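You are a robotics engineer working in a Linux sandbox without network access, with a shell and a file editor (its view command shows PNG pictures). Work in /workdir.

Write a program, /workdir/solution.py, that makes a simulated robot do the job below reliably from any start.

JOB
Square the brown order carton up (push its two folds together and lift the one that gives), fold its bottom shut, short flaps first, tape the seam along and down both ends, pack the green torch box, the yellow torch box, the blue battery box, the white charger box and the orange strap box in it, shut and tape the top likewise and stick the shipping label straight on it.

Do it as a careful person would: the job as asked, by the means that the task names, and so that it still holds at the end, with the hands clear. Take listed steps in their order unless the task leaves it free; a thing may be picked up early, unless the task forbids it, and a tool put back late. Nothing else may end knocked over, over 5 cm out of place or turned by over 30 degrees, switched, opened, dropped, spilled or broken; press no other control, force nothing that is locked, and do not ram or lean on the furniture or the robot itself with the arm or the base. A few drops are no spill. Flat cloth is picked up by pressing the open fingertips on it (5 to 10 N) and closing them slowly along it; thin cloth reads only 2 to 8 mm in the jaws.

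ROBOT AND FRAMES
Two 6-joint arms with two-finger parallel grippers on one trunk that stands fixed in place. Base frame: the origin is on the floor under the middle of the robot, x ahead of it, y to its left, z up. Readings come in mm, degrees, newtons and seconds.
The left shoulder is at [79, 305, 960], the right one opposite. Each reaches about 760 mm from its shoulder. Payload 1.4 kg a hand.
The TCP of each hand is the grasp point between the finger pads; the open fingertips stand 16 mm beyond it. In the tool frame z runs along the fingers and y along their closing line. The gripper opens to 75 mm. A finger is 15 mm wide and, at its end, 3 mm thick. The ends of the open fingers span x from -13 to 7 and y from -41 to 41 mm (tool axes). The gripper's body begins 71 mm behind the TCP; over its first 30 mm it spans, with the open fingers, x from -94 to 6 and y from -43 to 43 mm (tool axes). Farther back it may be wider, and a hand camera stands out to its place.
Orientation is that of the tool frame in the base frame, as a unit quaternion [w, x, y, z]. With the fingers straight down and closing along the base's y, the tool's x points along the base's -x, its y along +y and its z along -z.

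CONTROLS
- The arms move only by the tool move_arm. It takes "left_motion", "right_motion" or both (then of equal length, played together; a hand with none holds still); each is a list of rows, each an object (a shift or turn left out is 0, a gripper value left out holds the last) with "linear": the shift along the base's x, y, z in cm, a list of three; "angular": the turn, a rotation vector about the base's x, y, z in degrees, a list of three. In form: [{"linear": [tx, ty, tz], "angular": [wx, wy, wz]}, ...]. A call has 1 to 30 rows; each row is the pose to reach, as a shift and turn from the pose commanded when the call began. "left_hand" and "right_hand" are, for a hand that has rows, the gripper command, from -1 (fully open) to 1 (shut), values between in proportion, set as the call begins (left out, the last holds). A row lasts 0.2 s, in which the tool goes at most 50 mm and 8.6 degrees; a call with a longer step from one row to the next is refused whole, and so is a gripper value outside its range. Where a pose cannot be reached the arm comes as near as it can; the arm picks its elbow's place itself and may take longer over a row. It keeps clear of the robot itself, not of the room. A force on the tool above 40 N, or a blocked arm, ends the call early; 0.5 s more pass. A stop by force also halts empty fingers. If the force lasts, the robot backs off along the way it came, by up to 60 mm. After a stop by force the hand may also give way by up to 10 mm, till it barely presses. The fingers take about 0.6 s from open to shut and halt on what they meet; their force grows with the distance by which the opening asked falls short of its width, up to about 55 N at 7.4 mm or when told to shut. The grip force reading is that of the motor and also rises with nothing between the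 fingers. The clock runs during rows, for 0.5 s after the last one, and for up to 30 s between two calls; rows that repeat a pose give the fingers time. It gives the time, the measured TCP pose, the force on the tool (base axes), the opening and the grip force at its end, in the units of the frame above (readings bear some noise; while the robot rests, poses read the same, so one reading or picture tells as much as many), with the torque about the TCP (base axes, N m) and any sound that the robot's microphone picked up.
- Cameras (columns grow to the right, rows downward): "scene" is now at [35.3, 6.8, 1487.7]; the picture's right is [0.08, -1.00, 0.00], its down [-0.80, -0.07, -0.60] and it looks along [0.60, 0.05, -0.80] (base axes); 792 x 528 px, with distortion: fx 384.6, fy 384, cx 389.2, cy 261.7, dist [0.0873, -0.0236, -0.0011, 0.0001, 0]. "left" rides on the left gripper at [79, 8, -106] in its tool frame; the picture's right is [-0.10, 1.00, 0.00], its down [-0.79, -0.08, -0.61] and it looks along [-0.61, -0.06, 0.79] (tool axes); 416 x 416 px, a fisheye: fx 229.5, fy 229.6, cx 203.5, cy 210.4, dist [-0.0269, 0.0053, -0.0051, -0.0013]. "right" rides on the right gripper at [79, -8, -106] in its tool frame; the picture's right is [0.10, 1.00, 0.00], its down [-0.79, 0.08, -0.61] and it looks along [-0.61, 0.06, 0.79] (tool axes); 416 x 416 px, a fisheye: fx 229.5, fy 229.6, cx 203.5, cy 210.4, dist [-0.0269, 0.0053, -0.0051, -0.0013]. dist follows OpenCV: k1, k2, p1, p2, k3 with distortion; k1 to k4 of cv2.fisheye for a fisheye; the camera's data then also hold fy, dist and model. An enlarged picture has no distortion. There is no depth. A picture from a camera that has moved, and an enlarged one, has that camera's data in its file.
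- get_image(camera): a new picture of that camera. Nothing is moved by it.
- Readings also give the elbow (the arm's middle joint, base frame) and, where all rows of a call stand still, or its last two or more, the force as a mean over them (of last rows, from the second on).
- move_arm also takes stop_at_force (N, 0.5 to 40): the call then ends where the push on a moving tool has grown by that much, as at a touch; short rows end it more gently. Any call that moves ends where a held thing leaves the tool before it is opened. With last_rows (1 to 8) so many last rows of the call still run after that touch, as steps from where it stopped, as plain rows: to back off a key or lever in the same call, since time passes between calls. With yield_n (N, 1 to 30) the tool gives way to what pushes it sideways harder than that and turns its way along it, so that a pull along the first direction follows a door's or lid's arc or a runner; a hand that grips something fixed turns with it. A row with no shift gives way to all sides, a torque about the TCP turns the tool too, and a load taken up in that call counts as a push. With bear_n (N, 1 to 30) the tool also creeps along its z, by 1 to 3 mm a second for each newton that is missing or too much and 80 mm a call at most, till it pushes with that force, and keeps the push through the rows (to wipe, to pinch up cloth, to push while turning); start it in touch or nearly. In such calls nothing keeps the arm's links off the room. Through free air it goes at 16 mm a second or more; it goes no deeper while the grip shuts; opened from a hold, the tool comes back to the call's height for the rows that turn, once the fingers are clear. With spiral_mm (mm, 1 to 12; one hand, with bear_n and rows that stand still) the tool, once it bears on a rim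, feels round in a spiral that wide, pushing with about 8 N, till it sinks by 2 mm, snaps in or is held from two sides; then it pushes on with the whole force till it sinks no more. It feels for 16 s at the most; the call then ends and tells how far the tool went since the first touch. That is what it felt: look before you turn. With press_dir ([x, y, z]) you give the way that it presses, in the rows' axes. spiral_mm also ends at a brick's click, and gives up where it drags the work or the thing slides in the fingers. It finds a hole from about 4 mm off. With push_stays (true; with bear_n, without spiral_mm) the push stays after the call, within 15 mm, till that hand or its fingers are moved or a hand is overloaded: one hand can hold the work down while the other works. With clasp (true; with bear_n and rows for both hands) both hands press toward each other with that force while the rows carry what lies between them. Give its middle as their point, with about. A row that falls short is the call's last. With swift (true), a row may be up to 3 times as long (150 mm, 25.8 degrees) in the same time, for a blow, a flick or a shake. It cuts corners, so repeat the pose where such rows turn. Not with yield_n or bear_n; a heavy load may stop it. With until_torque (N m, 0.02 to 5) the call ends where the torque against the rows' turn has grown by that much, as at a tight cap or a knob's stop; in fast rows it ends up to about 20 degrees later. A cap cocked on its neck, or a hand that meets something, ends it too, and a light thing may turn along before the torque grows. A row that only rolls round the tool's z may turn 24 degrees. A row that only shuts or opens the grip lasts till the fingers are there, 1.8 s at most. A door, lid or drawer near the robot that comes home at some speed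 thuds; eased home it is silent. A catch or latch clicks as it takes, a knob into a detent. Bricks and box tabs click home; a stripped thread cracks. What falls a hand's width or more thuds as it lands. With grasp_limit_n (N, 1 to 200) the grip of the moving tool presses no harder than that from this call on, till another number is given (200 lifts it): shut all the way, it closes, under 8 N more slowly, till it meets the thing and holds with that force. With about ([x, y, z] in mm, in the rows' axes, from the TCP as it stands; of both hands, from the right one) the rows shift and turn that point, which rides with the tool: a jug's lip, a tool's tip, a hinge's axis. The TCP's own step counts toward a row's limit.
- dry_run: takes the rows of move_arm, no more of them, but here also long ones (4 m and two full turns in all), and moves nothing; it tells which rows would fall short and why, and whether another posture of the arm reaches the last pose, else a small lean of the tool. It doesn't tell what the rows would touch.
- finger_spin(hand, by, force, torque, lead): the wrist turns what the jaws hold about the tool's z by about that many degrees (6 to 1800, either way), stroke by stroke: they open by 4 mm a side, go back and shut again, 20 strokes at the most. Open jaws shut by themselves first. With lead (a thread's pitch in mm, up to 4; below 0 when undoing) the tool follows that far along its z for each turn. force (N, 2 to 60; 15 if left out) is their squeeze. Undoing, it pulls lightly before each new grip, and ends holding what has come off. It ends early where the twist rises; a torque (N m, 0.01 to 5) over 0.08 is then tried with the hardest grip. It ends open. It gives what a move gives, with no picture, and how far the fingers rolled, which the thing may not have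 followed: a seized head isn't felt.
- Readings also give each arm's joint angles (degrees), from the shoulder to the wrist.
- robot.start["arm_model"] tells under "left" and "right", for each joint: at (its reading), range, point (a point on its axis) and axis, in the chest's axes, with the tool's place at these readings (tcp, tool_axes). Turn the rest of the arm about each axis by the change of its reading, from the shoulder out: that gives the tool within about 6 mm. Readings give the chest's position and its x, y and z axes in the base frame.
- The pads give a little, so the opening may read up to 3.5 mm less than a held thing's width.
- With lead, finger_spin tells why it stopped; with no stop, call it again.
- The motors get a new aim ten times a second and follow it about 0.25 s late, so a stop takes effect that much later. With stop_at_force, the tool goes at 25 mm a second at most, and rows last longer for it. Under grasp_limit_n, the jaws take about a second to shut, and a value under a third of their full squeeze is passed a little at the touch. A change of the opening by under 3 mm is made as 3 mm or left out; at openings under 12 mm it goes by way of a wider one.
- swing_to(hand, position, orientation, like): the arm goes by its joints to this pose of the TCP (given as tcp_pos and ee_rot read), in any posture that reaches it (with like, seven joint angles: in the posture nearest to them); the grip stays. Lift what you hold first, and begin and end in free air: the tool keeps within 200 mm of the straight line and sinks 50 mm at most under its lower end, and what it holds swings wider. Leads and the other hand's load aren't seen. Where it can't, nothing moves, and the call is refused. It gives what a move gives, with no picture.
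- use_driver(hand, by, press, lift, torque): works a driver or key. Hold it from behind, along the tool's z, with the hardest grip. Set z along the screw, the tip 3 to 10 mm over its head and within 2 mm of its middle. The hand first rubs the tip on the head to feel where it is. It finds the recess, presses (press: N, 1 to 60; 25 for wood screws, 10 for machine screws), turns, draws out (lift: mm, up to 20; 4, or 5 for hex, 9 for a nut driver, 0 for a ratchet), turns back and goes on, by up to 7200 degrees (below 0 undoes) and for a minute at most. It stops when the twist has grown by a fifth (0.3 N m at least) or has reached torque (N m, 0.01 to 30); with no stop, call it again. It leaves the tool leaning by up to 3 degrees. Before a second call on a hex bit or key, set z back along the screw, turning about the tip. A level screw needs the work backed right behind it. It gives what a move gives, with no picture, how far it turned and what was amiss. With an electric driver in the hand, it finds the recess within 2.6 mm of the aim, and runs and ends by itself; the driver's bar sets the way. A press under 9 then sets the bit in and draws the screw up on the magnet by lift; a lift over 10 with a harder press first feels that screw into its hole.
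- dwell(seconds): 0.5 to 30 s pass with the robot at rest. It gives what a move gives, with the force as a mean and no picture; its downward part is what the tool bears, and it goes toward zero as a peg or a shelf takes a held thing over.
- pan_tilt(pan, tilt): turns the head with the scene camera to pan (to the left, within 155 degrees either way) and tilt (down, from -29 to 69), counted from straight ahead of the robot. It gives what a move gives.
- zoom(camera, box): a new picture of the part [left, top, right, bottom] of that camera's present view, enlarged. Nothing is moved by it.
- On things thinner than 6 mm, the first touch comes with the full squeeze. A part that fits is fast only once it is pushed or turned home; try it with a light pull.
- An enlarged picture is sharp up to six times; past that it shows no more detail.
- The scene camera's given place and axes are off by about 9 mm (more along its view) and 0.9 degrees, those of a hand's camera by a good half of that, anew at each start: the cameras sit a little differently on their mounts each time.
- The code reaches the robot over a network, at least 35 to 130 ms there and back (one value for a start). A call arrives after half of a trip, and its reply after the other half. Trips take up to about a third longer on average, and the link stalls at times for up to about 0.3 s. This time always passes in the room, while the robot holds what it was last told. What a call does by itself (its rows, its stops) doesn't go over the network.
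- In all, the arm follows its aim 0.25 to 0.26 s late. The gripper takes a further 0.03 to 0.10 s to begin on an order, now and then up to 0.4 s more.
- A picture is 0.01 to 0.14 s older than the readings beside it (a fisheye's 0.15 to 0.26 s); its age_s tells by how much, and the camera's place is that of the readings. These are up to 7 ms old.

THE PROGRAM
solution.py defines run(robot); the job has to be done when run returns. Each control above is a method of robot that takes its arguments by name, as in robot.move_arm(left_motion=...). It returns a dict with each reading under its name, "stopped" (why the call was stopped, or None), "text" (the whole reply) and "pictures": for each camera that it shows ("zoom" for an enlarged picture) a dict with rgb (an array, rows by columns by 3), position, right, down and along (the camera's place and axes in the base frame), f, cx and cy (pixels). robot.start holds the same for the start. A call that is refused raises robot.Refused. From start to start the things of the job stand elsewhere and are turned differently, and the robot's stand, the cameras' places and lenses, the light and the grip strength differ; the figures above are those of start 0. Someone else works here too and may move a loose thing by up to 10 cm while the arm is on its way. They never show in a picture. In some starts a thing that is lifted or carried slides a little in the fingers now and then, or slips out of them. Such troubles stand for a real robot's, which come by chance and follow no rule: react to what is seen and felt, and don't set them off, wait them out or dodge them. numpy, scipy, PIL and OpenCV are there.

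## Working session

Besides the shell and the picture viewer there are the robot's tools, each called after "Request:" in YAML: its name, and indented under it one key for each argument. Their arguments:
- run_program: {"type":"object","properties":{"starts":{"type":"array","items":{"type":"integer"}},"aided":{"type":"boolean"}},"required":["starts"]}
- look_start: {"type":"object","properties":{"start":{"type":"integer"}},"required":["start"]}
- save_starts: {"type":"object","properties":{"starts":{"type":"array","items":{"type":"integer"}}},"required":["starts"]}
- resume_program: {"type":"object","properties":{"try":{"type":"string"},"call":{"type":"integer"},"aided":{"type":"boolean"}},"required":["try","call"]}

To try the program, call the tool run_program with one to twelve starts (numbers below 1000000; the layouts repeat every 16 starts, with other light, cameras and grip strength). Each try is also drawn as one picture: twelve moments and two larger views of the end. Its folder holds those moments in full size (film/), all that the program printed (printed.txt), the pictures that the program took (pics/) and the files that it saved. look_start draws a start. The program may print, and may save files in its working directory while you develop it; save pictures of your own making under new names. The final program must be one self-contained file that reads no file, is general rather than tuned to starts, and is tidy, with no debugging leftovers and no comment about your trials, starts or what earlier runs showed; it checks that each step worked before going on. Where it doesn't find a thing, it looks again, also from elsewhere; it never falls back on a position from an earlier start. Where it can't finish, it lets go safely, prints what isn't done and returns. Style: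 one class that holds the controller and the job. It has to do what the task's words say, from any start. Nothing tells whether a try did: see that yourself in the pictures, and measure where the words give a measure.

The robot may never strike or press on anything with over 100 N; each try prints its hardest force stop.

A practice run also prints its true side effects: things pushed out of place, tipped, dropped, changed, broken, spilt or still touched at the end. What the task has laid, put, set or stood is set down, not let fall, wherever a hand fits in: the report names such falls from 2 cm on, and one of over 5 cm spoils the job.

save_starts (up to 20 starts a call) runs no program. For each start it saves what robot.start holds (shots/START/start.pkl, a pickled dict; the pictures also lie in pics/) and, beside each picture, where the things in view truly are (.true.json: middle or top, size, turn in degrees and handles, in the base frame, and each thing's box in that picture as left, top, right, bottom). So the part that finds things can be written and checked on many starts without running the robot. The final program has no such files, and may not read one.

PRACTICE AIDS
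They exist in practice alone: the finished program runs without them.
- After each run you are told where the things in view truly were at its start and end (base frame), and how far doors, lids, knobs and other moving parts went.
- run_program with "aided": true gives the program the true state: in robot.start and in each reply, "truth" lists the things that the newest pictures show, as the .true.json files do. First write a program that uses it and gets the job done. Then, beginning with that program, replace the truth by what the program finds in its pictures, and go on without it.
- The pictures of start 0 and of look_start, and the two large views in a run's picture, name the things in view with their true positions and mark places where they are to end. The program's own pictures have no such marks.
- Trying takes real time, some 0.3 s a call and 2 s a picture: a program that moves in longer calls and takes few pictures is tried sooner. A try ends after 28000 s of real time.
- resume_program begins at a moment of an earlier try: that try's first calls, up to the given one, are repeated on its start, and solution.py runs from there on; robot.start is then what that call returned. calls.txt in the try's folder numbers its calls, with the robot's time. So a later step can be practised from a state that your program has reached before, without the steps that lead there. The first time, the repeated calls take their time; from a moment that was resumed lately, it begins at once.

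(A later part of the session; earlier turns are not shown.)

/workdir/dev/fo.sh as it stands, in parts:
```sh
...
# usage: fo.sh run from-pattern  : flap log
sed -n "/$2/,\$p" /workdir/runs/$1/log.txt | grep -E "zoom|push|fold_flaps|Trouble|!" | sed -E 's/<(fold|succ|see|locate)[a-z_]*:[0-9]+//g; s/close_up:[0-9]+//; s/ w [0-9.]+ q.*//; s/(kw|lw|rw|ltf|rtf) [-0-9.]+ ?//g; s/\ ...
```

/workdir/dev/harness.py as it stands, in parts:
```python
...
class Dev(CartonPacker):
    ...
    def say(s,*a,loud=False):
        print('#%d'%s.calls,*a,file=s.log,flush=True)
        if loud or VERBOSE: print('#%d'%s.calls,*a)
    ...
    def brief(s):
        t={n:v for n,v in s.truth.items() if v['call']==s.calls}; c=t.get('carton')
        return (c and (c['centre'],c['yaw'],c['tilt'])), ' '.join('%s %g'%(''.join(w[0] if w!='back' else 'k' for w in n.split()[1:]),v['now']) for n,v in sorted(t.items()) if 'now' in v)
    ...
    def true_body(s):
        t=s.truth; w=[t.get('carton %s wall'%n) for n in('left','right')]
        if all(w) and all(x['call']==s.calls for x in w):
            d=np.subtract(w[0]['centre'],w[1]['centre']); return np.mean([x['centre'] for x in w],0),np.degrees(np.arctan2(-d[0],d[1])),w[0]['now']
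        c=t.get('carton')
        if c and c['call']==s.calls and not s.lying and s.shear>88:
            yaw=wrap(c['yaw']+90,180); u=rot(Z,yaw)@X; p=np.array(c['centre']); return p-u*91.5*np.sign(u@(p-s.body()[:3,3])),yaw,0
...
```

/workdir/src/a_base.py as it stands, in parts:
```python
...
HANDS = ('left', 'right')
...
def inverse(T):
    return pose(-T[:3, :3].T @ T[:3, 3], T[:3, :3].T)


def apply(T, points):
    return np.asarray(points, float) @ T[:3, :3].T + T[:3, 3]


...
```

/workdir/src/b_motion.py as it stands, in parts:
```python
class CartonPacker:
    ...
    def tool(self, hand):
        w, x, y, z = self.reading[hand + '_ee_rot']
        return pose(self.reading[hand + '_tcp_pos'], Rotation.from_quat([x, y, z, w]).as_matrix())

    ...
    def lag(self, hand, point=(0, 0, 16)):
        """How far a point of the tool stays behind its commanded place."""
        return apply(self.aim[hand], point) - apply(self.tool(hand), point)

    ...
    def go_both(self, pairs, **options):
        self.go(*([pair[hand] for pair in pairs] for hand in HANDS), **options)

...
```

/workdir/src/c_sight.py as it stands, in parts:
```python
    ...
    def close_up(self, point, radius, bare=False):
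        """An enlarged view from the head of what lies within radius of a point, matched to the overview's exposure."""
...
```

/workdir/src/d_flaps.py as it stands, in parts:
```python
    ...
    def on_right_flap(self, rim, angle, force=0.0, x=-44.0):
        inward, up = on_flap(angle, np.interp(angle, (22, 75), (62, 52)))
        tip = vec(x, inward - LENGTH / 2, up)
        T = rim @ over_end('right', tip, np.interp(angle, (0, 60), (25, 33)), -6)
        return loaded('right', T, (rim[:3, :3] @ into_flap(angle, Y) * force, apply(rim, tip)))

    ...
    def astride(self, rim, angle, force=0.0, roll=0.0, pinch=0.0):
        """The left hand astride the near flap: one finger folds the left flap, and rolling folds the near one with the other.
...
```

View /workdir/tmp/s.png

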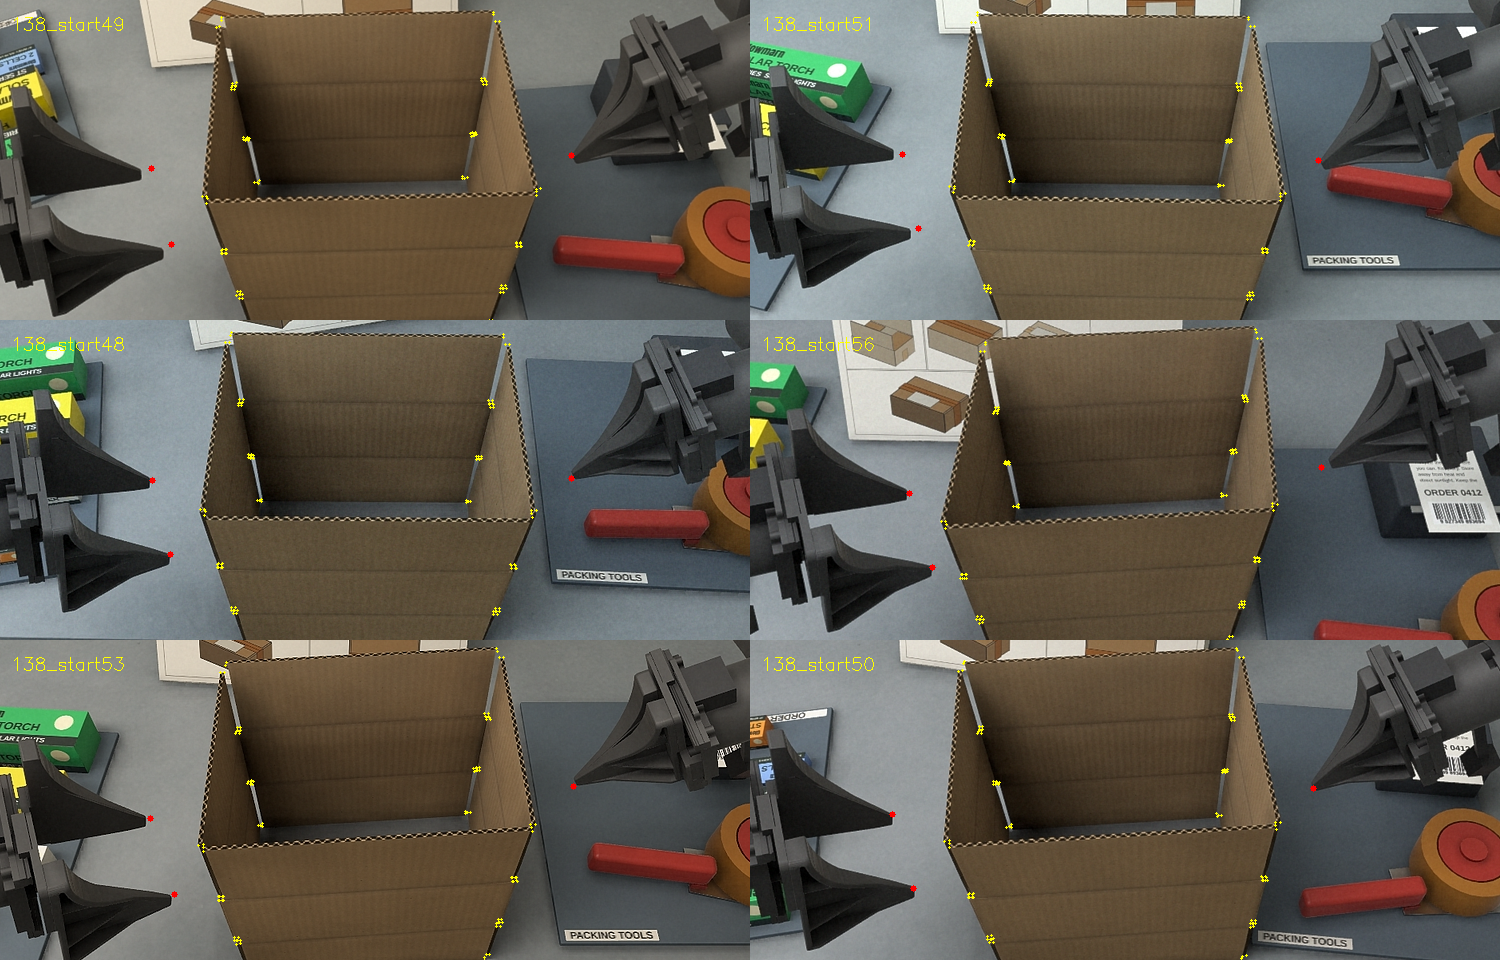

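```bash
cd /workdir; cat dev/build.py | head -50; ls dev; cat dev/harness.py 2>/dev/null | head -120
```

```text
import sys,glob,base64,os
# usage: build.py [final] | [exp=dev/x.py] [from=run:call] [until=step]
def source(): return ''.join(open(f).read() for f in sorted(glob.glob('/workdir/src/*.py')))
if __name__=='__main__':
    a=dict(x.split('=') if '=' in x else (x,1) for x in sys.argv[1:]); s=source()
    if 'final' not in a:
        st=None
        if 'from' in a:
            r,c=a['from'].split(':'); st=base64.b64encode(open(glob.glob('/workdir/runs/%s*/state_%s.pkl'%(r,c))[0],'rb').read()).decode()
        s=s[:s.index('def run(robot)')]+'STATE=%r\nUNTIL=%r\nBEGIN=%r\nVERBOSE=%r\nKEEP=%r\nPEEK=%r\n'%(st,a.get('until'),a.get('begin'),int(a.get('v',0)),'keep' in a,a.get('peek'))+open('/workdir/dev/harness.py').read()
        if 'exp' in a: s+='\n'+open(a['exp']).read()
    compile(s,'solution','exec'); open('/workdir/solution.py','w').write(s)
all.py
build.py
cards.json
common.py
ctl.py
draw.py
e1.py
e10.py
e11.py
e12.py
e13.py
e14.py
e15.py
e16.py
e17.py
e18.py
e19.py
e2.py
e20.py
e21.py
e22.py
e23.py
e24.py
e25.py
e26.py
e27.py
e28.py
e29.py
e2b.py
e2c.py
e3.py
e30.py
e31.py
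e32.py
e33.py
e34.py
e35.py
e36.py
e3b.py
e4.py
e40.py
e41.py
e42.py
e5.py
e50.py
e51.py
e52.py
e53.py
e54.py
e6.py
e60.py
e61.py
e62.py
e63.py
e64.py
e65.py
e7.py
e70.py
e71.py
e7b.py
e8.py
e80.py
e81.py
e82.py
e83.py
e84.py
e85.py
e9.py
e9b.py
e9c.py
ed.py
fl.sh
fo.sh
geo.py
harness.py
held.py
kin.py
last.py
layouts.py
lg.sh
mk.py
off.py
ov.py
picn.py
pl.sh
rl.sh
sheet.py
util.py
import pickle, base64, time, traceback, sys
np.set_printoptions(precision=1, suppress=True, linewidth=220)
class Dev(CartonPacker):
    def __init__(s, robot):
        super().__init__(robot); s.calls=0; s.truth={}; s.done=0; s.log=open('log.txt','w')
        if STATE: vars(s).update(pickle.loads(base64.b64decode(STATE)))
        else: s.note(robot.start)
        if isinstance(s.tint,dict): s.tint=s.tint['scene']; s.fresh=True
    def say(s,*a,loud=False):
        print('#%d'%s.calls,*a,file=s.log,flush=True)
        if loud or VERBOSE: print('#%d'%s.calls,*a)
    def save(s):
        d={k:v for k,v in vars(s).items() if k not in('robot','log') and not callable(v)}; d['reading']={k:v for k,v in s.reading.items() if k not in('pictures','truth','arm_model','text')}
        pickle.dump(d,open('state_%d.pkl'%s.calls,'wb'))
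    def note(s,r):
        for t in r.get('truth') or []: s.truth[t['name'].replace('brown order ','')]=dict(t,call=s.calls)
    def where(s):
        f=sys._getframe(2); names=[]
        while f:
            if f.f_code.co_name not in('call','send','play','go','flaps','go_both','wrapped','work','run','<module>','<lambda>') and f.f_globals is globals(): names.append('%s:%d'%(f.f_code.co_name,f.f_lineno))
            f=f.f_back
        return '<'.join(names[:2])
    def call(s,control,**k):
        s.save(); s.calls+=1; r=super().call(control,**k); s.note(r)
        extra=[l for l in r['text'].split('\n') if not l.startswith(('clock','left_','right_','chest','head','stops so far','left joints','right joints')) and control=='move_arm']
        if extra: s.say('!',s.where(),extra,loud='heard' not in extra[0])
        if control in('zoom','get_image'): print('#%d'%s.calls,control,s.where(),s.brief(),file=s.log,flush=True)
        return r
    def brief(s):
        t={n:v for n,v in s.truth.items() if v['call']==s.calls}; c=t.get('carton')
        return (c and (c['centre'],c['yaw'],c['tilt'])), ' '.join('%s %g'%(''.join(w[0] if w!='back' else 'k' for w in n.split()[1:]),v['now']) for n,v in sorted(t.items()) if 'now' in v)
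    def play(s,rows,grip=None,**k):
        w=s.where(); super().play(rows,grip,**k)
        for h in rows: print('#%d'%s.calls,w,h[0],'p',s.tool(h)[:3,3],'lag',s.lag(h),'F',np.array(s.reading[h+'_ft_force']),'w',s.width(h),'q',solve(h,s.tool(h))[0].round().astype(int),file=s.log,flush=True)
        if any(w.startswith(k+':') or k=='fold_long_flap' and k in w for k in (PEEK or '').split(',') if k): s.peek(w)
    def peek(s,tag):
        # practice only: one more picture, to log the truth
        if not PEEK: return
        P=s.body()[:3,3]+Z*60; s.close_up(P,330); t=s.truth; g=t.get('red tape gun'); o=[]
        if s.load['right'] is not None and g and g['call']==s.calls and s.gun_grip is not None:
            G=s.tool('right')@inverse(s.gun_grip); o=['gun err',G[:3,3]-g['centre'],'roller',apply(inverse(s.rim()),apply(G,ROLLER)),g['yaw'],g['tilt']]
        s.say('peek',tag,s.brief(),*o,s.sounds.count('rip'),s.box_truth())
    def box_truth(s):
        b=s.true_body(); o=[]
        for k in GOODS:
            t=[v for n,v in s.truth.items() if n.startswith(k) and 'size' in v]
            if t and t[0]['call']==s.calls:
                p=np.array(t[0]['centre'])
                if s.load['left'] is not None and np.linalg.norm(p-s.tool('left')[:3,3])<70: o.append('%s HELD %s'%(k[0],apply(inverse(s.tool('left')),p)))
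                if b and np.abs(p-b[0])[:2].max()<125: o.append('%s %s y%d t%d'%(k[0],p-b[0]*(1,1,0),wrap(t[0]['yaw']-b[1]-90,180),t[0]['tilt']))
        return ' '.join(o)
    def true_body(s):
        t=s.truth; w=[t.get('carton %s wall'%n) for n in('left','right')]
        if all(w) and all(x['call']==s.calls for x in w):
            d=np.subtract(w[0]['centre'],w[1]['centre']); return np.mean([x['centre'] for x in w],0),np.degrees(np.arctan2(-d[0],d[1])),w[0]['now']
        c=t.get('carton')
        if c and c['call']==s.calls and not s.lying and s.shear>88:
            yaw=wrap(c['yaw']+90,180); u=rot(Z,yaw)@X; p=np.array(c['centre']); return p-u*91.5*np.sign(u@(p-s.body()[:3,3])),yaw,0
    def compare(s,name,args):
        key={'see_gun':('gun','red tape gun'),'see_label':('label','shipping label'),'see_box':(args and args[0],)*2}.get(name)
        if key:
            t=[v for n,v in s.truth.items() if n.startswith(key[1]) and 'size' in v]; P=s.poses[key[0]]
            if t: s.say(name,key[0],P[:3,3],'err',P[:3,3]-t[0]['centre'],'%.1f'%wrap(heading(P)-t[0]['yaw'],90),loud=t[0]['call']==s.calls and np.linalg.norm(P[:3,3]-t[0]['centre'])>5)
        elif name in('see_carton','see_tube'):
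            b=s.true_body(); s.say(name,s.place,'%.1f'%s.shear,b and ('err',s.body()[:3,3]-b[0],round(float(wrap(s.place[2]-b[1],180)),1),b[2]))
        elif name=='see_boards':
            t=s.truth.get('order board'); P=s.poses['order board']; B=s.poses['tools board']
            s.say('order',t and (P[:2,3]-t['centre'][:2],round(wrap(heading(P)-t['yaw'],180),1)),'tools',B[:2,3],round(heading(B),1),'label in board',apply(inverse(B),s.poses['label'][:3,3]),'card','card' in s.solids and s.solids['card'][0][0][:3,3])
    def steps(s):
        all_=super().steps()
        def wrap_step(i,name,step):
            def go():
                s.done=i; s.say('STEP',i,name,'t=%.0f'%s.reading['clock'])
                try: step()
                except RuntimeError as e: s.say('Trouble',repr(e)[12:],'<'.join('%s:%d'%(f.name,f.lineno) for f in traceback.extract_tb(e.__traceback__)[:0:-1] if f.name not in('play','go','wrapped','go_both','<lambda>')),loud=True); raise
                s.done=i+1; s.save()
            return name,go
        first=int(BEGIN) if BEGIN else s.done
        return [wrap_step(i,*x) for i,x in enumerate(all_) if first<=i<(int(UNTIL) if UNTIL else 99)]
def _moved(s,k,v):
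    r=CartonPacker.box_has_moved(s,k,v); s.say('moved?',k,r,loud=r); return r
Dev.box_has_moved=_moved
def _hook(name):
    def wrapped(s,*a,**k):
        r=getattr(CartonPacker,name)(s,*a,**k); s.compare(name,a); return r
    setattr(Dev,name,wrapped)
for _n in dir(CartonPacker):
    if _n.startswith('see_'): _hook(_n)
def main(c): c.work()
def run(robot):
    c=Dev(robot)
    try:
        if vars(c).pop('fresh',0): c.overview()
        main(c)
    except Exception as e: c.say('FAILED',repr(e),'<'.join('%s:%d'%(f.name,f.lineno) for f in traceback.extract_tb(e.__traceback__)[:-7:-1]),loud=True)
    c.save(); c.say('END step %d t=%.0f cpu=%.0f'%(c.done,c.reading['clock'],time.process_time()),loud=True)
    if not KEEP: robot.get_image(camera='scene'); robot.pan_tilt(pan=150,tilt=-29)
def _label(s,L,profile):
    r=CartonPacker.label_at(s,L,profile); t=s.truth.get('shipping label'); b=s.true_body()
    s.say('label_at',r[0][:3,3],'%.1f fit %.2f'%(heading(r[0]),r[1]),t and t['call']==s.calls and (t['centre'],t['yaw'],t['tilt']),b and (b[0],round(float(b[1]),1))); return r
Dev.label_at=_label
def _roll(s,*a,**k):
    r=CartonPacker.roll(s,*a,**k); s.say('ROLL',a[-1][:2],a[-1][3:] and a[-1][3],'->',r[0],[x for x in s.sounds if x]); return r
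Dev.roll=_roll
def _sight(s,*a,**k):
    CartonPacker.sight_gun(s,*a,**k); g=s.truth.get('red tape gun'); G=shifted(s.held_gun(),s.roller_error)
    s.say('ROLL sight',s.roller_error,g and g['call']==s.calls and ('centre err',G[:3,3]-g['centre'],g['yaw'],round(heading(G)),g['tilt'],round(float(np.degrees(np.arccos(G[2,2]))))))
Dev.sight_gun=_sight
def ends(c):
    """practice only: both hand cameras look at the end walls"""
    W=c.body(); goals={}
    for h,sd in SIDE.items():
        best=None
        for az,el,dist in itertools.product((20,35,50),(25,40),(230,270)):
            d=rot(Z,c.place[2]+sd*az)@vec(0,sd*np.cos(np.radians(el)),np.sin(np.radians(el))); wall=W[:3,3]+sd*125*rot(Z,c.place[2])@Y; eye=wall+dist*d
            for roll in range(0,360,30):
                R=frame(-d,rot(d,roll)@Z)@frame(vec(-0.45,0,0.89),X).T; T=pose(eye-R@vec(79,0,-106),R); r=min(c.room(h,T[None],c.obstacles(),0)[0],30)-0.2*az
                if best is None or r>best[0]: best=(r,T)
        goals[h]=best[1]
    for h in HANDS:
```

```bash
cd /workdir; cat src/d_carton.py src/z_end.py
```

```text
    # ------------------------------------------------------------ squaring the carton

    def lane(self):
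        """The range of y between the two boards."""
        right, left = (np.vstack(corners(self.solids[name]))[:, 1] for name in ('tools board', 'order board'))
        return right.max(), left.min()

    def at_folds(self, base, shear, force, leans, lift=0.0, apart=0.0):
        """Both hands squeezing the folds of the lying carton. base is the middle of the wall it lies on."""
        R = base[:3, :3]
        left_tip = apply(base, (0, LENGTH / 2 + 4 + apart, lift))
        fold = apply(base, vec(0, -LENGTH / 2 - 2 - apart, 4) + rot(X, -shear) @ (0, -WIDTH, 0))
        squeeze = force * unit(apply(base, (0, LENGTH / 2, 4)) - fold)
        ahead = np.interp(np.hypot(fold[0] - 60, fold[1] + 300) + 0.5 * (fold[2] - TABLE), (480, 610), (20, 44))
        tilts = min(20, 0.35 * (left_tip[0] - 278)), min(ahead, 0.35 * (fold[0] - 278))  # the cameras stay clear of the trunk
        left, right = (R @ rot(X, -lean) @ rot(Y, -tilt) @ DOWN for lean, tilt in zip(leans, tilts))
        overlap = np.interp(shear, (2, 8, 22, 45, 78, 90, 127), (3, 9, 9, 13, 19, 28, 26))
        planted = -Z * min(force, 2.5) * (lift == 0)
        return {'left': loaded('left', at_tip(left_tip, left, x=6), (planted - squeeze * (1, 1, 0.3), left_tip)),
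                'right': loaded('right', pose(fold + right @ (-2, -5, overlap - 16), right), (squeeze + 0.6 * Z * (shear > 3), fold))}

    def base_frame(self):
        return level(*self.place) @ pose((0, WIDTH / 2 * np.cos(np.radians(self.shear)), 0))

    def reach_for(self, goals, see, grip):
        """Travel to the poses that goals() gives, and look again there, until the carton is where they expect it."""
        for _ in range(4):
            before = self.place
            self.travel(**goals(), grip=grip)
            see()
            if np.linalg.norm((self.place - before) * (1, 1, 2.5)) < 15:
                return
        raise RuntimeError('the carton does not stay put')

    def pop(self):
        """Push the folds of the flat carton together, lifting the right one, until it gives.

        It gives most readily with the left fold pushed low down and the right one high up, so both hands lean to the left,
        for which the carton is first taken a little away from the boxes.
        Returns the heights at which the hands felt the table, and the carton's base frame.
        """
        def start(height):
            pair = self.at_folds(self.base_frame(), 2, 0, (6, -4), apart=12)
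            return {hand: shifted(pair[hand], Z * height) for hand in HANDS}

        def squeeze(base, *stages, rest=2):
            pairs = [self.at_folds(base, *stage) for stage in stages]
            self.go_both([{hand: shifted(pair[hand], felt[hand]) for hand in HANDS} for pair in pairs], step=8, rest=rest)
            return np.linalg.norm(apply(self.tool('left'), (0, 0, 16)) - apply(self.tool('right'), (0, 0, 10)))

        self.reach_for(lambda: start(70), self.see_carton, grip={'left': 0, 'right': 0})
        base, above, leans = self.base_frame(), start(70), (26, 10)
        aside = shifted(base, -40 * Y)
        soft, firm = (self.at_folds(aside, 22, force, leans)['right'] for force in (0, 15))
        force = min(21, 15 * LONGEST_LAG / np.linalg.norm((firm - soft)[:3, 3]))
        felt = self.feel_down(start(0))
        felt['right'][2] -= 2
        flat = squeeze(base, (2, 0, (6, -4), 2, 12), (2, 3, (8, -6), 2), (2, 8, (8, -6), 0.5))
        squeeze(base, (8, 8, (8, -8), 0.5), (22, 7, (8, 0), 0.5), rest=0)
        squeeze(aside, (22, 7, (16, 5), 0.5), (22, 7, leans, 0.5), (22, 8, leans))
        for rest in (8, 14) + (20,) * 14:
            squeeze(aside, (22, 10, leans), (22, force, leans), rest=rest)
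            shorter = flat - squeeze(aside, (24, 9, leans), (42, 7, (26, 6)), rest=6)
            if shorter > 5:
                self.see_tube()
                if self.shear > 22:
                    return felt, aside
            if shorter > 20:
                break
        squeeze(base, (22, 5, (8, 0), 0.5), (3, 4, (8, -6), 0.5), (3, 0, (8, -6), 4, 10))
        self.go_both([above])
        raise RuntimeError('the carton did not open')

    def square_up(self):
        """Open the carton and fold it past square for a while, so that it springs back to square."""
        def held(base, shear, force, lift=12.0, apart=0.0):
            leans = np.interp(shear, (70, 100, 125), (26, 46, 60)), np.interp(shear, (42, 85, 125), (6, 24, 28))
            pair = self.at_folds(base, shear, force, leans, lift, apart)
            return {hand: shifted(pair[hand], felt[hand]) for hand in HANDS}

        self.see_tube()
        if self.shear > 85:
            return
        if self.shear < 15:
            self.set_carton(shear=2.0)
            (felt, base), shear = self.pop(), 42.0
        else:
            felt, base, shear = dict.fromkeys(HANDS, 0 * Z), self.base_frame(), self.shear
            self.travel(**{hand: shifted(T, 30 * Z) for hand, T in held(base, shear, 0, apart=25).items()}, grip={'left': 0, 'right': 0})
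            self.go_both([held(base, shear, 0, apart=15)], step=12)
        right, left = self.lane()
        goal = level(410, max(right + 145, left - 330), 0)
        self.go_both([held(blend(base, goal, share), shear + (78 - shear) * share, 6 - 1.5 * share) for share in np.linspace(0, 1, 5)]
                     + [held(goal, shear, 4) for shear in (90, 102, 115, 127)], step=10, rest=2)
        self.call('dwell', seconds=10)
        self.go_both([held(goal, shear, 0) for shear in (110, 95, 82)] + [held(goal, 78, 0, lift=70, apart=45)], step=15)
        self.set_carton((*goal[:2, 3], 0), shear=90.0)
        self.see_tube()
        if self.shear < 85:
            raise RuntimeError('the carton is not square')

    # ------------------------------------------------------------ moving the carton

    def clasped(self, middle, yaw, pitch, force, apart=0.0):
        """Both hands pressing the outer face of an open finger on the carton's end walls."""
        W, pair = pose(middle, rot(Z, yaw) @ rot(Y, pitch)), {}
        for hand, side in SIDE.items():
            tip = vec(0, side * (LENGTH / 2 + 2 + apart), 0)
            R = frame(rot(Z, -25 * side) @ X, -Z)
            T = W @ at_tip(tip, R, x=1, y=-side * (FULL_OPENING / 2 + 3))
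            pair[hand] = loaded(hand, T, (0.6 * Z * (force > 0) - side * force * W[:3, 1], apply(W, tip)))
        return pair

    def balance_point(self):
        return apply(self.body(), Z * 15 * ((self.lower == SHUT) - (self.upper == SHUT)))

    def clasp_way(self, goal, turn, pitch, heavy=False):
        """Arguments of clasped along the way that takes the carton to goal, turning it forward by a right angle or not at all."""
        start, yaw, force = self.balance_point(), self.place[2], 10 if heavy else 6
        ahead = ((np.vstack(corners(self.solids['carton'])) - start) @ rot(Z, yaw)[:, 0]).max()
        lift = 28 if turn else 0 if heavy else 12

        def stage(share, rise, *squeeze):
            gone, angle = min(1, 2 * share), 90 * turn * share
            height = (rot(Y, -angle) @ vec(ahead, 0, start[2] - TABLE))[2]
            return (vec(*(start[:2] + gone * (goal[:2] - start[:2])), TABLE + height + rise), yaw + gone * (goal[2] - yaw), pitch + angle, *squeeze)

        return ([stage(0, 15, 0, 28), stage(0, 0, 0, 8), stage(0, 0, force)] + [stage(share, lift, force) for share in np.linspace(0, 1, 7)]
                + [stage(1, -3, force), stage(1, -5, 2.5), stage(1, -2, 0, 6), stage(1, 10, 0, 28)])

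    def best_clasp(self, goals, turn, heavy=False):
        """The roomiest way to one of the goals: its room, the goal and the hands' pitch."""
        obstacles, options = self.obstacles('carton'), []
        for goal, pitch in itertools.product(goals, (15, 20, 25, 30, 35) if turn else (30, 45, 60, 75, 90)):
            pairs = [self.clasped(*stage) for stage in self.clasp_way(goal, turn, pitch, heavy)]
            room = min(self.room(hand, np.array([pair[hand] for pair in pairs]), obstacles, FULL_OPENING).min() for hand in HANDS)
            options.append((min(room, 35) - 0.05 * abs(pitch - (25 if turn else 55)), goal, pitch))
        return max(options, key=lambda option: option[0])

    def carry_carton(self, goals, turn=False, heavy=False):
        plan = {}

        def approach():
            room, plan['goal'], plan['pitch'] = self.best_clasp(goals, turn, heavy)
            if room < -4:
                raise RuntimeError('the hands have no room to take the carton')
            return self.clasped(*self.clasp_way(plan['goal'], turn, plan['pitch'], heavy)[0])

        self.reach_for(approach, self.see_carton, grip=dict.fromkeys(HANDS, FULL_OPENING))
        pairs = [self.clasped(*stage) for stage in self.clasp_way(plan['goal'], turn, plan['pitch'], heavy)]
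        self.go_both(pairs[1:3], step=9, rest=2)
        self.go_both(pairs[3:-3], step=12, turn=5, rest=1)
        self.go_both(pairs[-3:-2], step=3, rest=3)
        self.go_both(pairs[-2:], step=9, grip=dict.fromkeys(HANDS, FULL_OPENING))
        if turn:
            if not self.lying:
                self.upper, self.lower = self.lower, self.upper
            self.lying = not self.lying
        self.set_carton(plan['goal'])
        self.see_carton()

    def slide_carton(self, goal, slack=12):
        """Bring the carton to a place, unless it is there already."""
        for _ in range(3):
            if np.linalg.norm((self.place - goal) * (1, 1, 3)) < slack:
                return
            self.carry_carton([goal], heavy=bool(self.packed))
            slack = max(slack, 25)

    def turn_carton(self, prefer_y=0.0):
        """Tip the carton forward, away from the robot, by a right angle."""
        right, left = self.lane()
        middle = (right + left) / 2
        goals = [(x, y, 0) for x in (385, 400) for y in {np.clip(prefer_y, right + 150, left - 150), middle}]
        if self.best_clasp(goals, True)[0] < 10:
            self.slide_carton((420, middle, 0))
        self.carry_carton(goals, turn=True)

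    def steps(self):
        return [('find the things', self.survey),
                ('lay the tape gun ready', self.lay_gun_ready),
                ('square the carton up', self.square_up),
                ('stand it bottom up', self.turn_carton),
                ('fold the bottom shut', self.fold_flaps),
                ('tape the bottom', self.tape_seam),
                ('tip it over', self.turn_carton),
                ('stand it upright', lambda: self.turn_carton(70)),
                *((f'pack the {colour} box', functools.partial(self.pack_box, colour)) for colour in GOODS),
                ('fold the top shut', self.fold_flaps),
                ('tape the top', self.tape_seam),
                ('put the tape gun back', self.put_gun_back),
                ('lay the label on the carton', self.lay_label),
                ('rub the label down', self.rub_label)]

    def let_go(self):
        """Take the hands off, put down what they still hold and park them. A hand that holds untaped flaps shut stays."""
        hands = ('right',) if self.holding_flaps else HANDS
        for hand in hands:
            self.back_off(hand)
        if self.load['left'] is not None:
            self.put_box_back()
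        if self.load['right'] is not None and 'gun' not in self.solids:
            if not self.holding_flaps:
                self.travel(left=ALOFT)
            self.lay_gun(self.poses['gun ready'])
        self.park(*hands)

    def succeeds(self, name, step, tries=4):
        for attempt in range(tries):
            try:
                if attempt:
                    self.let_go()
                    self.overview()
                step()
                return True
            except RuntimeError as trouble:
                print(f'Trouble in trying to {name}: {trouble}')
        return False

    def work(self):
        steps = self.steps()
        for index, (name, step) in enumerate(steps):
            if not self.succeeds(name, step):
                self.holding_flaps = False
                self.succeeds('let go', self.let_go)
                print('Not done:', '; '.join(name for name, _ in steps[index:]))
                return
        print('The carton is packed, taped and labelled.')


def run(robot):
    CartonPacker(robot).work()
```

```bash
cd /workdir; cat > dev/e90.py <<'E'
def main(c):
    rim=c.rim()
    def pressing(angle, force, x=-44):
        return {'left': c.astride(rim, min(angle, 94), 1.15 * force), 'right': c.on_right_flap(rim, angle, force, x)}
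    def show(tag):
        c.close_up(rim[:3,3],230); b=c.true_body(); t=c.truth
        P={h:apply(inverse(rim)@c.tool(h),(5,37*(h=='left'),16)) for h in HANDS}
        c.say(tag,c.brief()[1],b and (apply(inverse(rim),b[0])[:2],round(b[1],1)),'L',P['left'],c.lag('left'),'R',P['right'],c.lag('right'),loud=True)
    for st in ((-20,0),(-8,0),(0,0),(6,1),(12,2.2),(17,3.1),(22,4),(30,4.2),(38,4.4),(45,4.6)):
        c.go_both([pressing(*st)],step=10); show(str(st))
E
python3 dev/build.py exp=dev/e90.py from=138_start49:99
```

```text
(no output)
```

Request:
resume_program:
  try: "138_start49"
  call: 99
  aided: true

```text
start 49: the program ran to its end; ended at 195 s after 22 calls; force stops 0; side effects: od carton left bottom is still touched; od carton right bottom is still touched; picture: runs/141_start49/film.png
truly, at the start (base frame, mm): brown order carton middle [391.0, 179.0, 742.0], turned -83.0 degrees; green torch box middle [487.0, 437.0, 776.0], turned 117.0 degrees; brown order carton inside top [349.0, 174.0, 833.0], turned -83.0 degrees; yellow torch box middle [568.0, 477.0, 776.0], turned 117.0 degrees; blue battery box middle [662.0, 467.0, 759.0], turned 117.0 degrees; white charger box middle [616.0, 560.0, 765.0], turned 117.0 degrees; orange strap box middle [702.0, 544.0, 760.0], turned 117.0 degrees; shipping label middle [542.0, -360.0, 823.0], turned -85.0 degrees; brown order carton back bottom flap middle [321.0, -12.0, 752.0], turned to 0.0 degrees (shut 90.0, open 0.0); brown order carton back wall middle [414.0, 1.0, 752.0], turned to 178.0 degrees (shut 90.0, open 0.0); brown order carton front bottom flap middle [298.0, 167.0, 742.0], turned to 0.0 degrees (shut 90.0, open 0.0); brown order carton left bottom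 flap middle [297.0, 202.0, 749.0], turned to 0.0 degrees (shut 90.0, open 0.0); brown order carton left wall middle [387.0, 214.0, 749.0], turned to 2.0 degrees (shut 90.0, open 0.0); brown order carton back top flap middle [507.0, 13.0, 752.0], turned to 0.0 degrees (shut 90.0, open 0.0); brown order carton front top flap middle [484.0, 191.0, 742.0], turned to 0.0 degrees (shut 90.0, open 0.0); red tape gun middle [462.0, -212.0, 777.0], turned 5.0 degrees
truly, at the end (base frame, mm): brown order carton middle [314.0, -6.0, 879.0], turned -89.0 degrees; green torch box middle [487.0, 437.0, 776.0], turned 117.0 degrees; brown order carton inside top [406.0, -3.0, 921.0], turned -89.0 degrees; yellow torch box middle [568.0, 477.0, 776.0], turned 117.0 degrees; blue battery box middle [662.0, 467.0, 759.0], turned 117.0 degrees; white charger box middle [616.0, 560.0, 765.0], turned 117.0 degrees; orange strap box middle [702.0, 544.0, 760.0], turned 117.0 degrees; shipping label middle [542.0, -360.0, 823.0], turned -85.0 degrees; brown order carton right bottom flap middle [406.0, -97.0, 961.0], turned to 33.5 degrees (shut 90.0, open 0.0); brown order carton front bottom flap middle [313.0, -6.0, 973.0], turned to -1.4 degrees (shut 90.0, open 0.0); brown order carton right wall middle [409.0, -122.0, 879.0], turned to 95.0 degrees (shut 90.0, open 0.0); brown order carton left bottom flap middle [405.0, 106.0, 961.0], turned to 34.7 degrees (shut 90.0, open 0.0); brown order carton left wall middle [402.0, 131.0, 879.0], turned to 95.0 degrees (shut 90.0, open 0.0); brown order carton back bottom flap middle [499.0, 15.0, 973.0], turned to -3.3 degrees (shut 90.0, open 0.0); brown order carton right top flap middle [408.0, -122.0, 789.0], turned to -0.0 degrees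 (shut 90.0, open 0.0); brown order carton back wall middle [496.0, 15.0, 879.0], turned to 85.0 degrees (shut 90.0, open 0.0)
truly, parts that move: brown order carton back bottom flap turns from 90 (shut) to 0 (open) degrees: 0 at the start, -15.7 to 0 on the way, -3.3 at the end; brown order carton back wall turns from 90 (shut) to 0 (open) degrees: 178 at the start, 45 to 178 on the way, 85 at the end; brown order carton front bottom flap turns from 90 (shut) to 0 (open) degrees: 0 at the start, -12.5 to 0.2 on the way, -1.4 at the end; brown order carton left bottom flap turns from 90 (shut) to 0 (open) degrees: 0 at the start, 0 to 34.7 on the way, 34.7 at the end; brown order carton left wall turns from 90 (shut) to 0 (open) degrees: 2 at the start, 2 to 135 on the way, 95 at the end; brown order carton back top flap turns from 90 (shut) to 0 (open) degrees: 0 at the start, -0.1 to 4 on the way, 0.8 at the end; brown order carton front top flap turns from 90 (shut) to 0 (open) degrees: 0 at the start, -0.5 to 1.2 on the way, 0.2 at the end; brown order carton left top flap turns from 90 (shut) to 0 (open) degrees: 0 at the start, 0 to 0 on the way, -0 at the end
#101 (-20, 0) kbf -3.3 fbf -1.5 lbf 0.4 ltf -0 lw 91.9 rbf 1.4 rtf -0 rw 91.9 (array([-2.8,  0.5]), np.float64(1.4)) L [-52.5 151.6  56.2] [-0.4 -1.  -0.3] R [ -45.1 -152.2   55.3] [1.1 1.3 1.2]
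#103 (-8, 0) kbf -3.3 kw 88.1 fbf -1.5 lbf 0.4 lw 91.9 rbf 1.4 rtf -0 rw 91.9 (array([-2.8,  0.5]), np.float64(1.4)) L [-52.8 140.   57.5] [-0.2 -1.4  2.2] R [ -44.9 -139.5   60.2] [0.8 0.9 0.5]
#105 (0, 0) kbf -3.3 kw 88.1 fbf -1.5 lbf 0.4 lw 91.9 rbf 1.5 rtf -0 rw 91.9 (array([-2.8,  0.5]), np.float64(1.4)) L [-53.7 130.7  58.8] [ 0.7 -0.5  2.1] R [ -43.5 -130.7   60.7] [-0.6  0.7  1.3]
#107 (6, 1) kbf -3.3 kw 89 fbf -1.5 lbf 4 lw 91 rbf 4.7 rtf -0 rw 91 (array([-3.3,  2.1]), np.float64(1.1)) L [-54.3 123.8  59.4] [-0.8 -2.3  2.4] R [ -43.5 -123.8   62. ] [-0.9  2.8  1.5]
#109 (12, 2.2) kbf -3.3 kw 87.7 fbf -1.5 lbf 8.8 lw 92.3 rbf 9 rtf -0 rw 92.3 (array([-3.7,  4.1]), np.float64(1.4)) L [-54.6 117.   58.7] [-3.4 -4.   2.3] R [ -44.1 -116.8   61.7] [-1.   5.   2.2]
#111 (17, 3.1) kbf -3.3 kw 85.7 fbf -1.4 lbf 12.3 lw 94.3 rbf 11.2 rtf -0 rw 94.3 (array([-4.1,  7.6]), np.float64(1.6)) L [-54.5 112.5  58.2] [-5.7 -5.7  0.6] R [ -43.6 -112.4   59.4] [-2.1  7.3  3.3]
#113 (22, 4) kbf -3.3 kw 85.1 fbf -1.4 lbf 16.5 lw 94.9 rbf 14.4 rtf -0 rw 94.9 (array([-4.1,  8.6]), np.float64(1.6)) L [-54.2 107.3  56.8] [-8.4 -6.4 -1.7] R [ -42.6 -107.9   58.3] [-3.7  9.2  2.1]
#115 (30, 4.2) kbf -3.3 kw 85.1 fbf -1.4 lbf 23.7 lw 94.9 rbf 19.9 rtf -0 rw 94.9 (array([-4.1,  8.6]), np.float64(1.6)) L [-53.4  98.5  53.7] [-9.5 -3.1 -6.9] R [ -41.8 -103.4   51.3] [-5.1 10.9  2.1]
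#117 (38, 4.4) kbf -3.3 kw 85.1 fbf -1.4 lbf 28.9 lw 94.9 rbf 26.8 rtf -0 rw 94.9 (array([-4.1,  8.6]), np.float64(1.6)) L [-52.9  92.4  50.9] [-10.1  -1.4 -13.4] R [-41.9 -98.3  45.5] [-5.4 10.8 -0.1]
#119 (45, 4.6) kbf -3.3 kw 85 fbf -1.4 lbf 34.1 lw 95 rbf 33.3 rtf -0 rw 95 (array([-4.1,  8.6]), np.float64(1.6)) L [-52.4  88.2  45.8] [-11.1  -0.3 -17.2] R [-42.6 -92.6  42.4] [-5.   8.4 -4.8]
#119 END step 4 t=192 cpu=1
```

```bash
cd /workdir; for s in 49:121:131 51:123:158; do IFS=: read r a b <<< $s; echo == $r; awk -F'[# ]' -v a=$a -v b=$b '$2>=a && $2<=b' runs/138_start$r/log.txt | grep -v "get_image" | sed -E 's/<(fold_from|fold_fl|succ|see|locate|main)[a-z_]*:[0-9]+//g; s/close_up:[0-9]+//; s/ F \[.*//; s/\.0\b//g; s/[][(),'"'"']//g; s/  +/ /g' | cut -c1-140 | head -24; done; python3 dev/picn.py 4 480 138_start49:126,131,147 138_start51:132,134,140,156,181
```

```text
== 49
#121 fold_short_flaps:1405 l p 323. 103.8 960.2 lag -24.8 12.9 -54.4
#121 fold_short_flaps:1405 r p 359.2 -99.3 934.5 lag -15.2 13.4 -22.8
#122 fold_short_flaps:1407 l p 322.1 103.8 959.2 lag -43.8 10.3 -57. 
#122 fold_short_flaps:1407 r p 360.3 -100. 934.1 lag 7.6 14. -17. 
#123 fold_short_flaps:1407 l p 325.6 103.6 960. lag -7.6 16.3 -48.9
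#123 fold_short_flaps:1407 r p 358.2 -98.7 934.5 lag -38. 12.2 -26.3
#124 fold_short_flaps:1407 l p 324. 103.7 959.1 lag -25.9 13. -53.2
#124 fold_short_flaps:1407 r p 359.1 -99.4 934.4 lag -15.1 13.3 -22.9
#125 fold_from_open:1417 r p 411.3 -84.4 938.3 lag 4. -3.1 -29.9
#126 fold_from_open:1420 l p 338.3 106. 917.2 lag 17.1 10.3 -10.8
#127 grip:736 l p 339.2 107.1 916.4 lag 16.2 9.1 -9.9
#128 zoom 299 -32 890 -111 96 kbf -14.8 kw 45.7 fbf -1.6 lbf 21.6 ltf -3.8 lw 134.3 rbf 4.2 rw 134.3
#128 see_carton 382.6 -37.5 -20.8 104.2 err array 0.1 -41.5 -5.2 -0.7 134.3
#129 fold_from_open:1424 r p 427.4 -82.2 949.8 lag -5.3 8.6 3.9
#130 fold_far_flap:1354 r p 485.7 -101.6 1009.3 lag 0. 1.1 -4.4
#131 push:1323<fold_long_flap:1334 r p 420.5 -75.6 997.8 lag -18.1 3.9 -13.1
== 51
#123 fold_short_flaps:1405 l p 334.8 119.4 940.9 lag -27.3 1.5 -34.3
#123 fold_short_flaps:1405 r p 368.4 -87.2 930. lag -9. 6.8 -19.2
#124 fold_short_flaps:1407 l p 311.5 116.8 928.9 lag -22.9 1.1 -25.9
#124 fold_short_flaps:1407 r p 381.3 -88.6 914.9 lag 1.5 8.7 1.7
#125 fold_short_flaps:1407 l p 331.4 120.7 926.2 lag -4.2 3.7 -13.6
#125 fold_short_flaps:1407 r p 344.3 -88.4 908.9 lag -7.4 7.8 -1.1
#126 fold_short_flaps:1407 l p 324.3 120. 925.4 lag -16.7 0.8 -18.2
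#126 fold_short_flaps:1407 r p 356. -88.2 906.7 lag 4.1 8.3 4.6
#127 fold_short_flaps:1409 l p 316.8 193.1 998.4 lag -0.6 1.2 2.8
#127 fold_short_flaps:1409 r p 366.2 -163.1 994.5 lag 2.2 -1.6 -0.1
#127 Trouble the short flaps do not go down fold_short_flaps:1410
#128 back_off:838<let_go:2030 l p 318.2 193. 997.9 lag -1.4 0.1 0.5
#129 back_off:838<let_go:2030 r p 365. -157.6 999.5 lag 1.1 1.4 2.7
#130 travel:829<park:841 l p 118.6 567.6 1049.7 lag -2.7 -0.8 -0.8
#131 travel:829<park:841 r p 118.1 -566.6 1048.7 lag -2.2 -0.4 0.2
#132 STEP 4 fold the bottom shut t=229
#133 zoom 316 52 875 -87 89 
#133 see_carton 408.5 60.3 -1.7 100.4 err array1.1 3.5 3.2 -4.7 0
#134 travel:829<reach_for:1118 l p 416.6 259.2 890.7 lag -0.1 -0.6 0.8
#135 travel:829<reach_for:1118 r p 404.3 -140.1 895.7 lag 0.4 2. -4.2
#136 zoom 316 52 875 -87 89 kbf -3.9 kw 86.7 lbf 46.4 ltf 6.3 lw 93.3 rbf 1.4 rtf -0.2 rw 93.3
#136 see_carton 409. 60. -2.1 100.4 err array 1. -1.5 1.2 -4.8 93.3
#137 carry_carton:1240<slide_carton:1256 l p 417. 227.8 879.3 lag -6.1 -23. 5.7
#137 carry_carton:1240<slide_carton:1256 r p 406.9 -105. 883.8 lag 0.3 22.8 10.3
```

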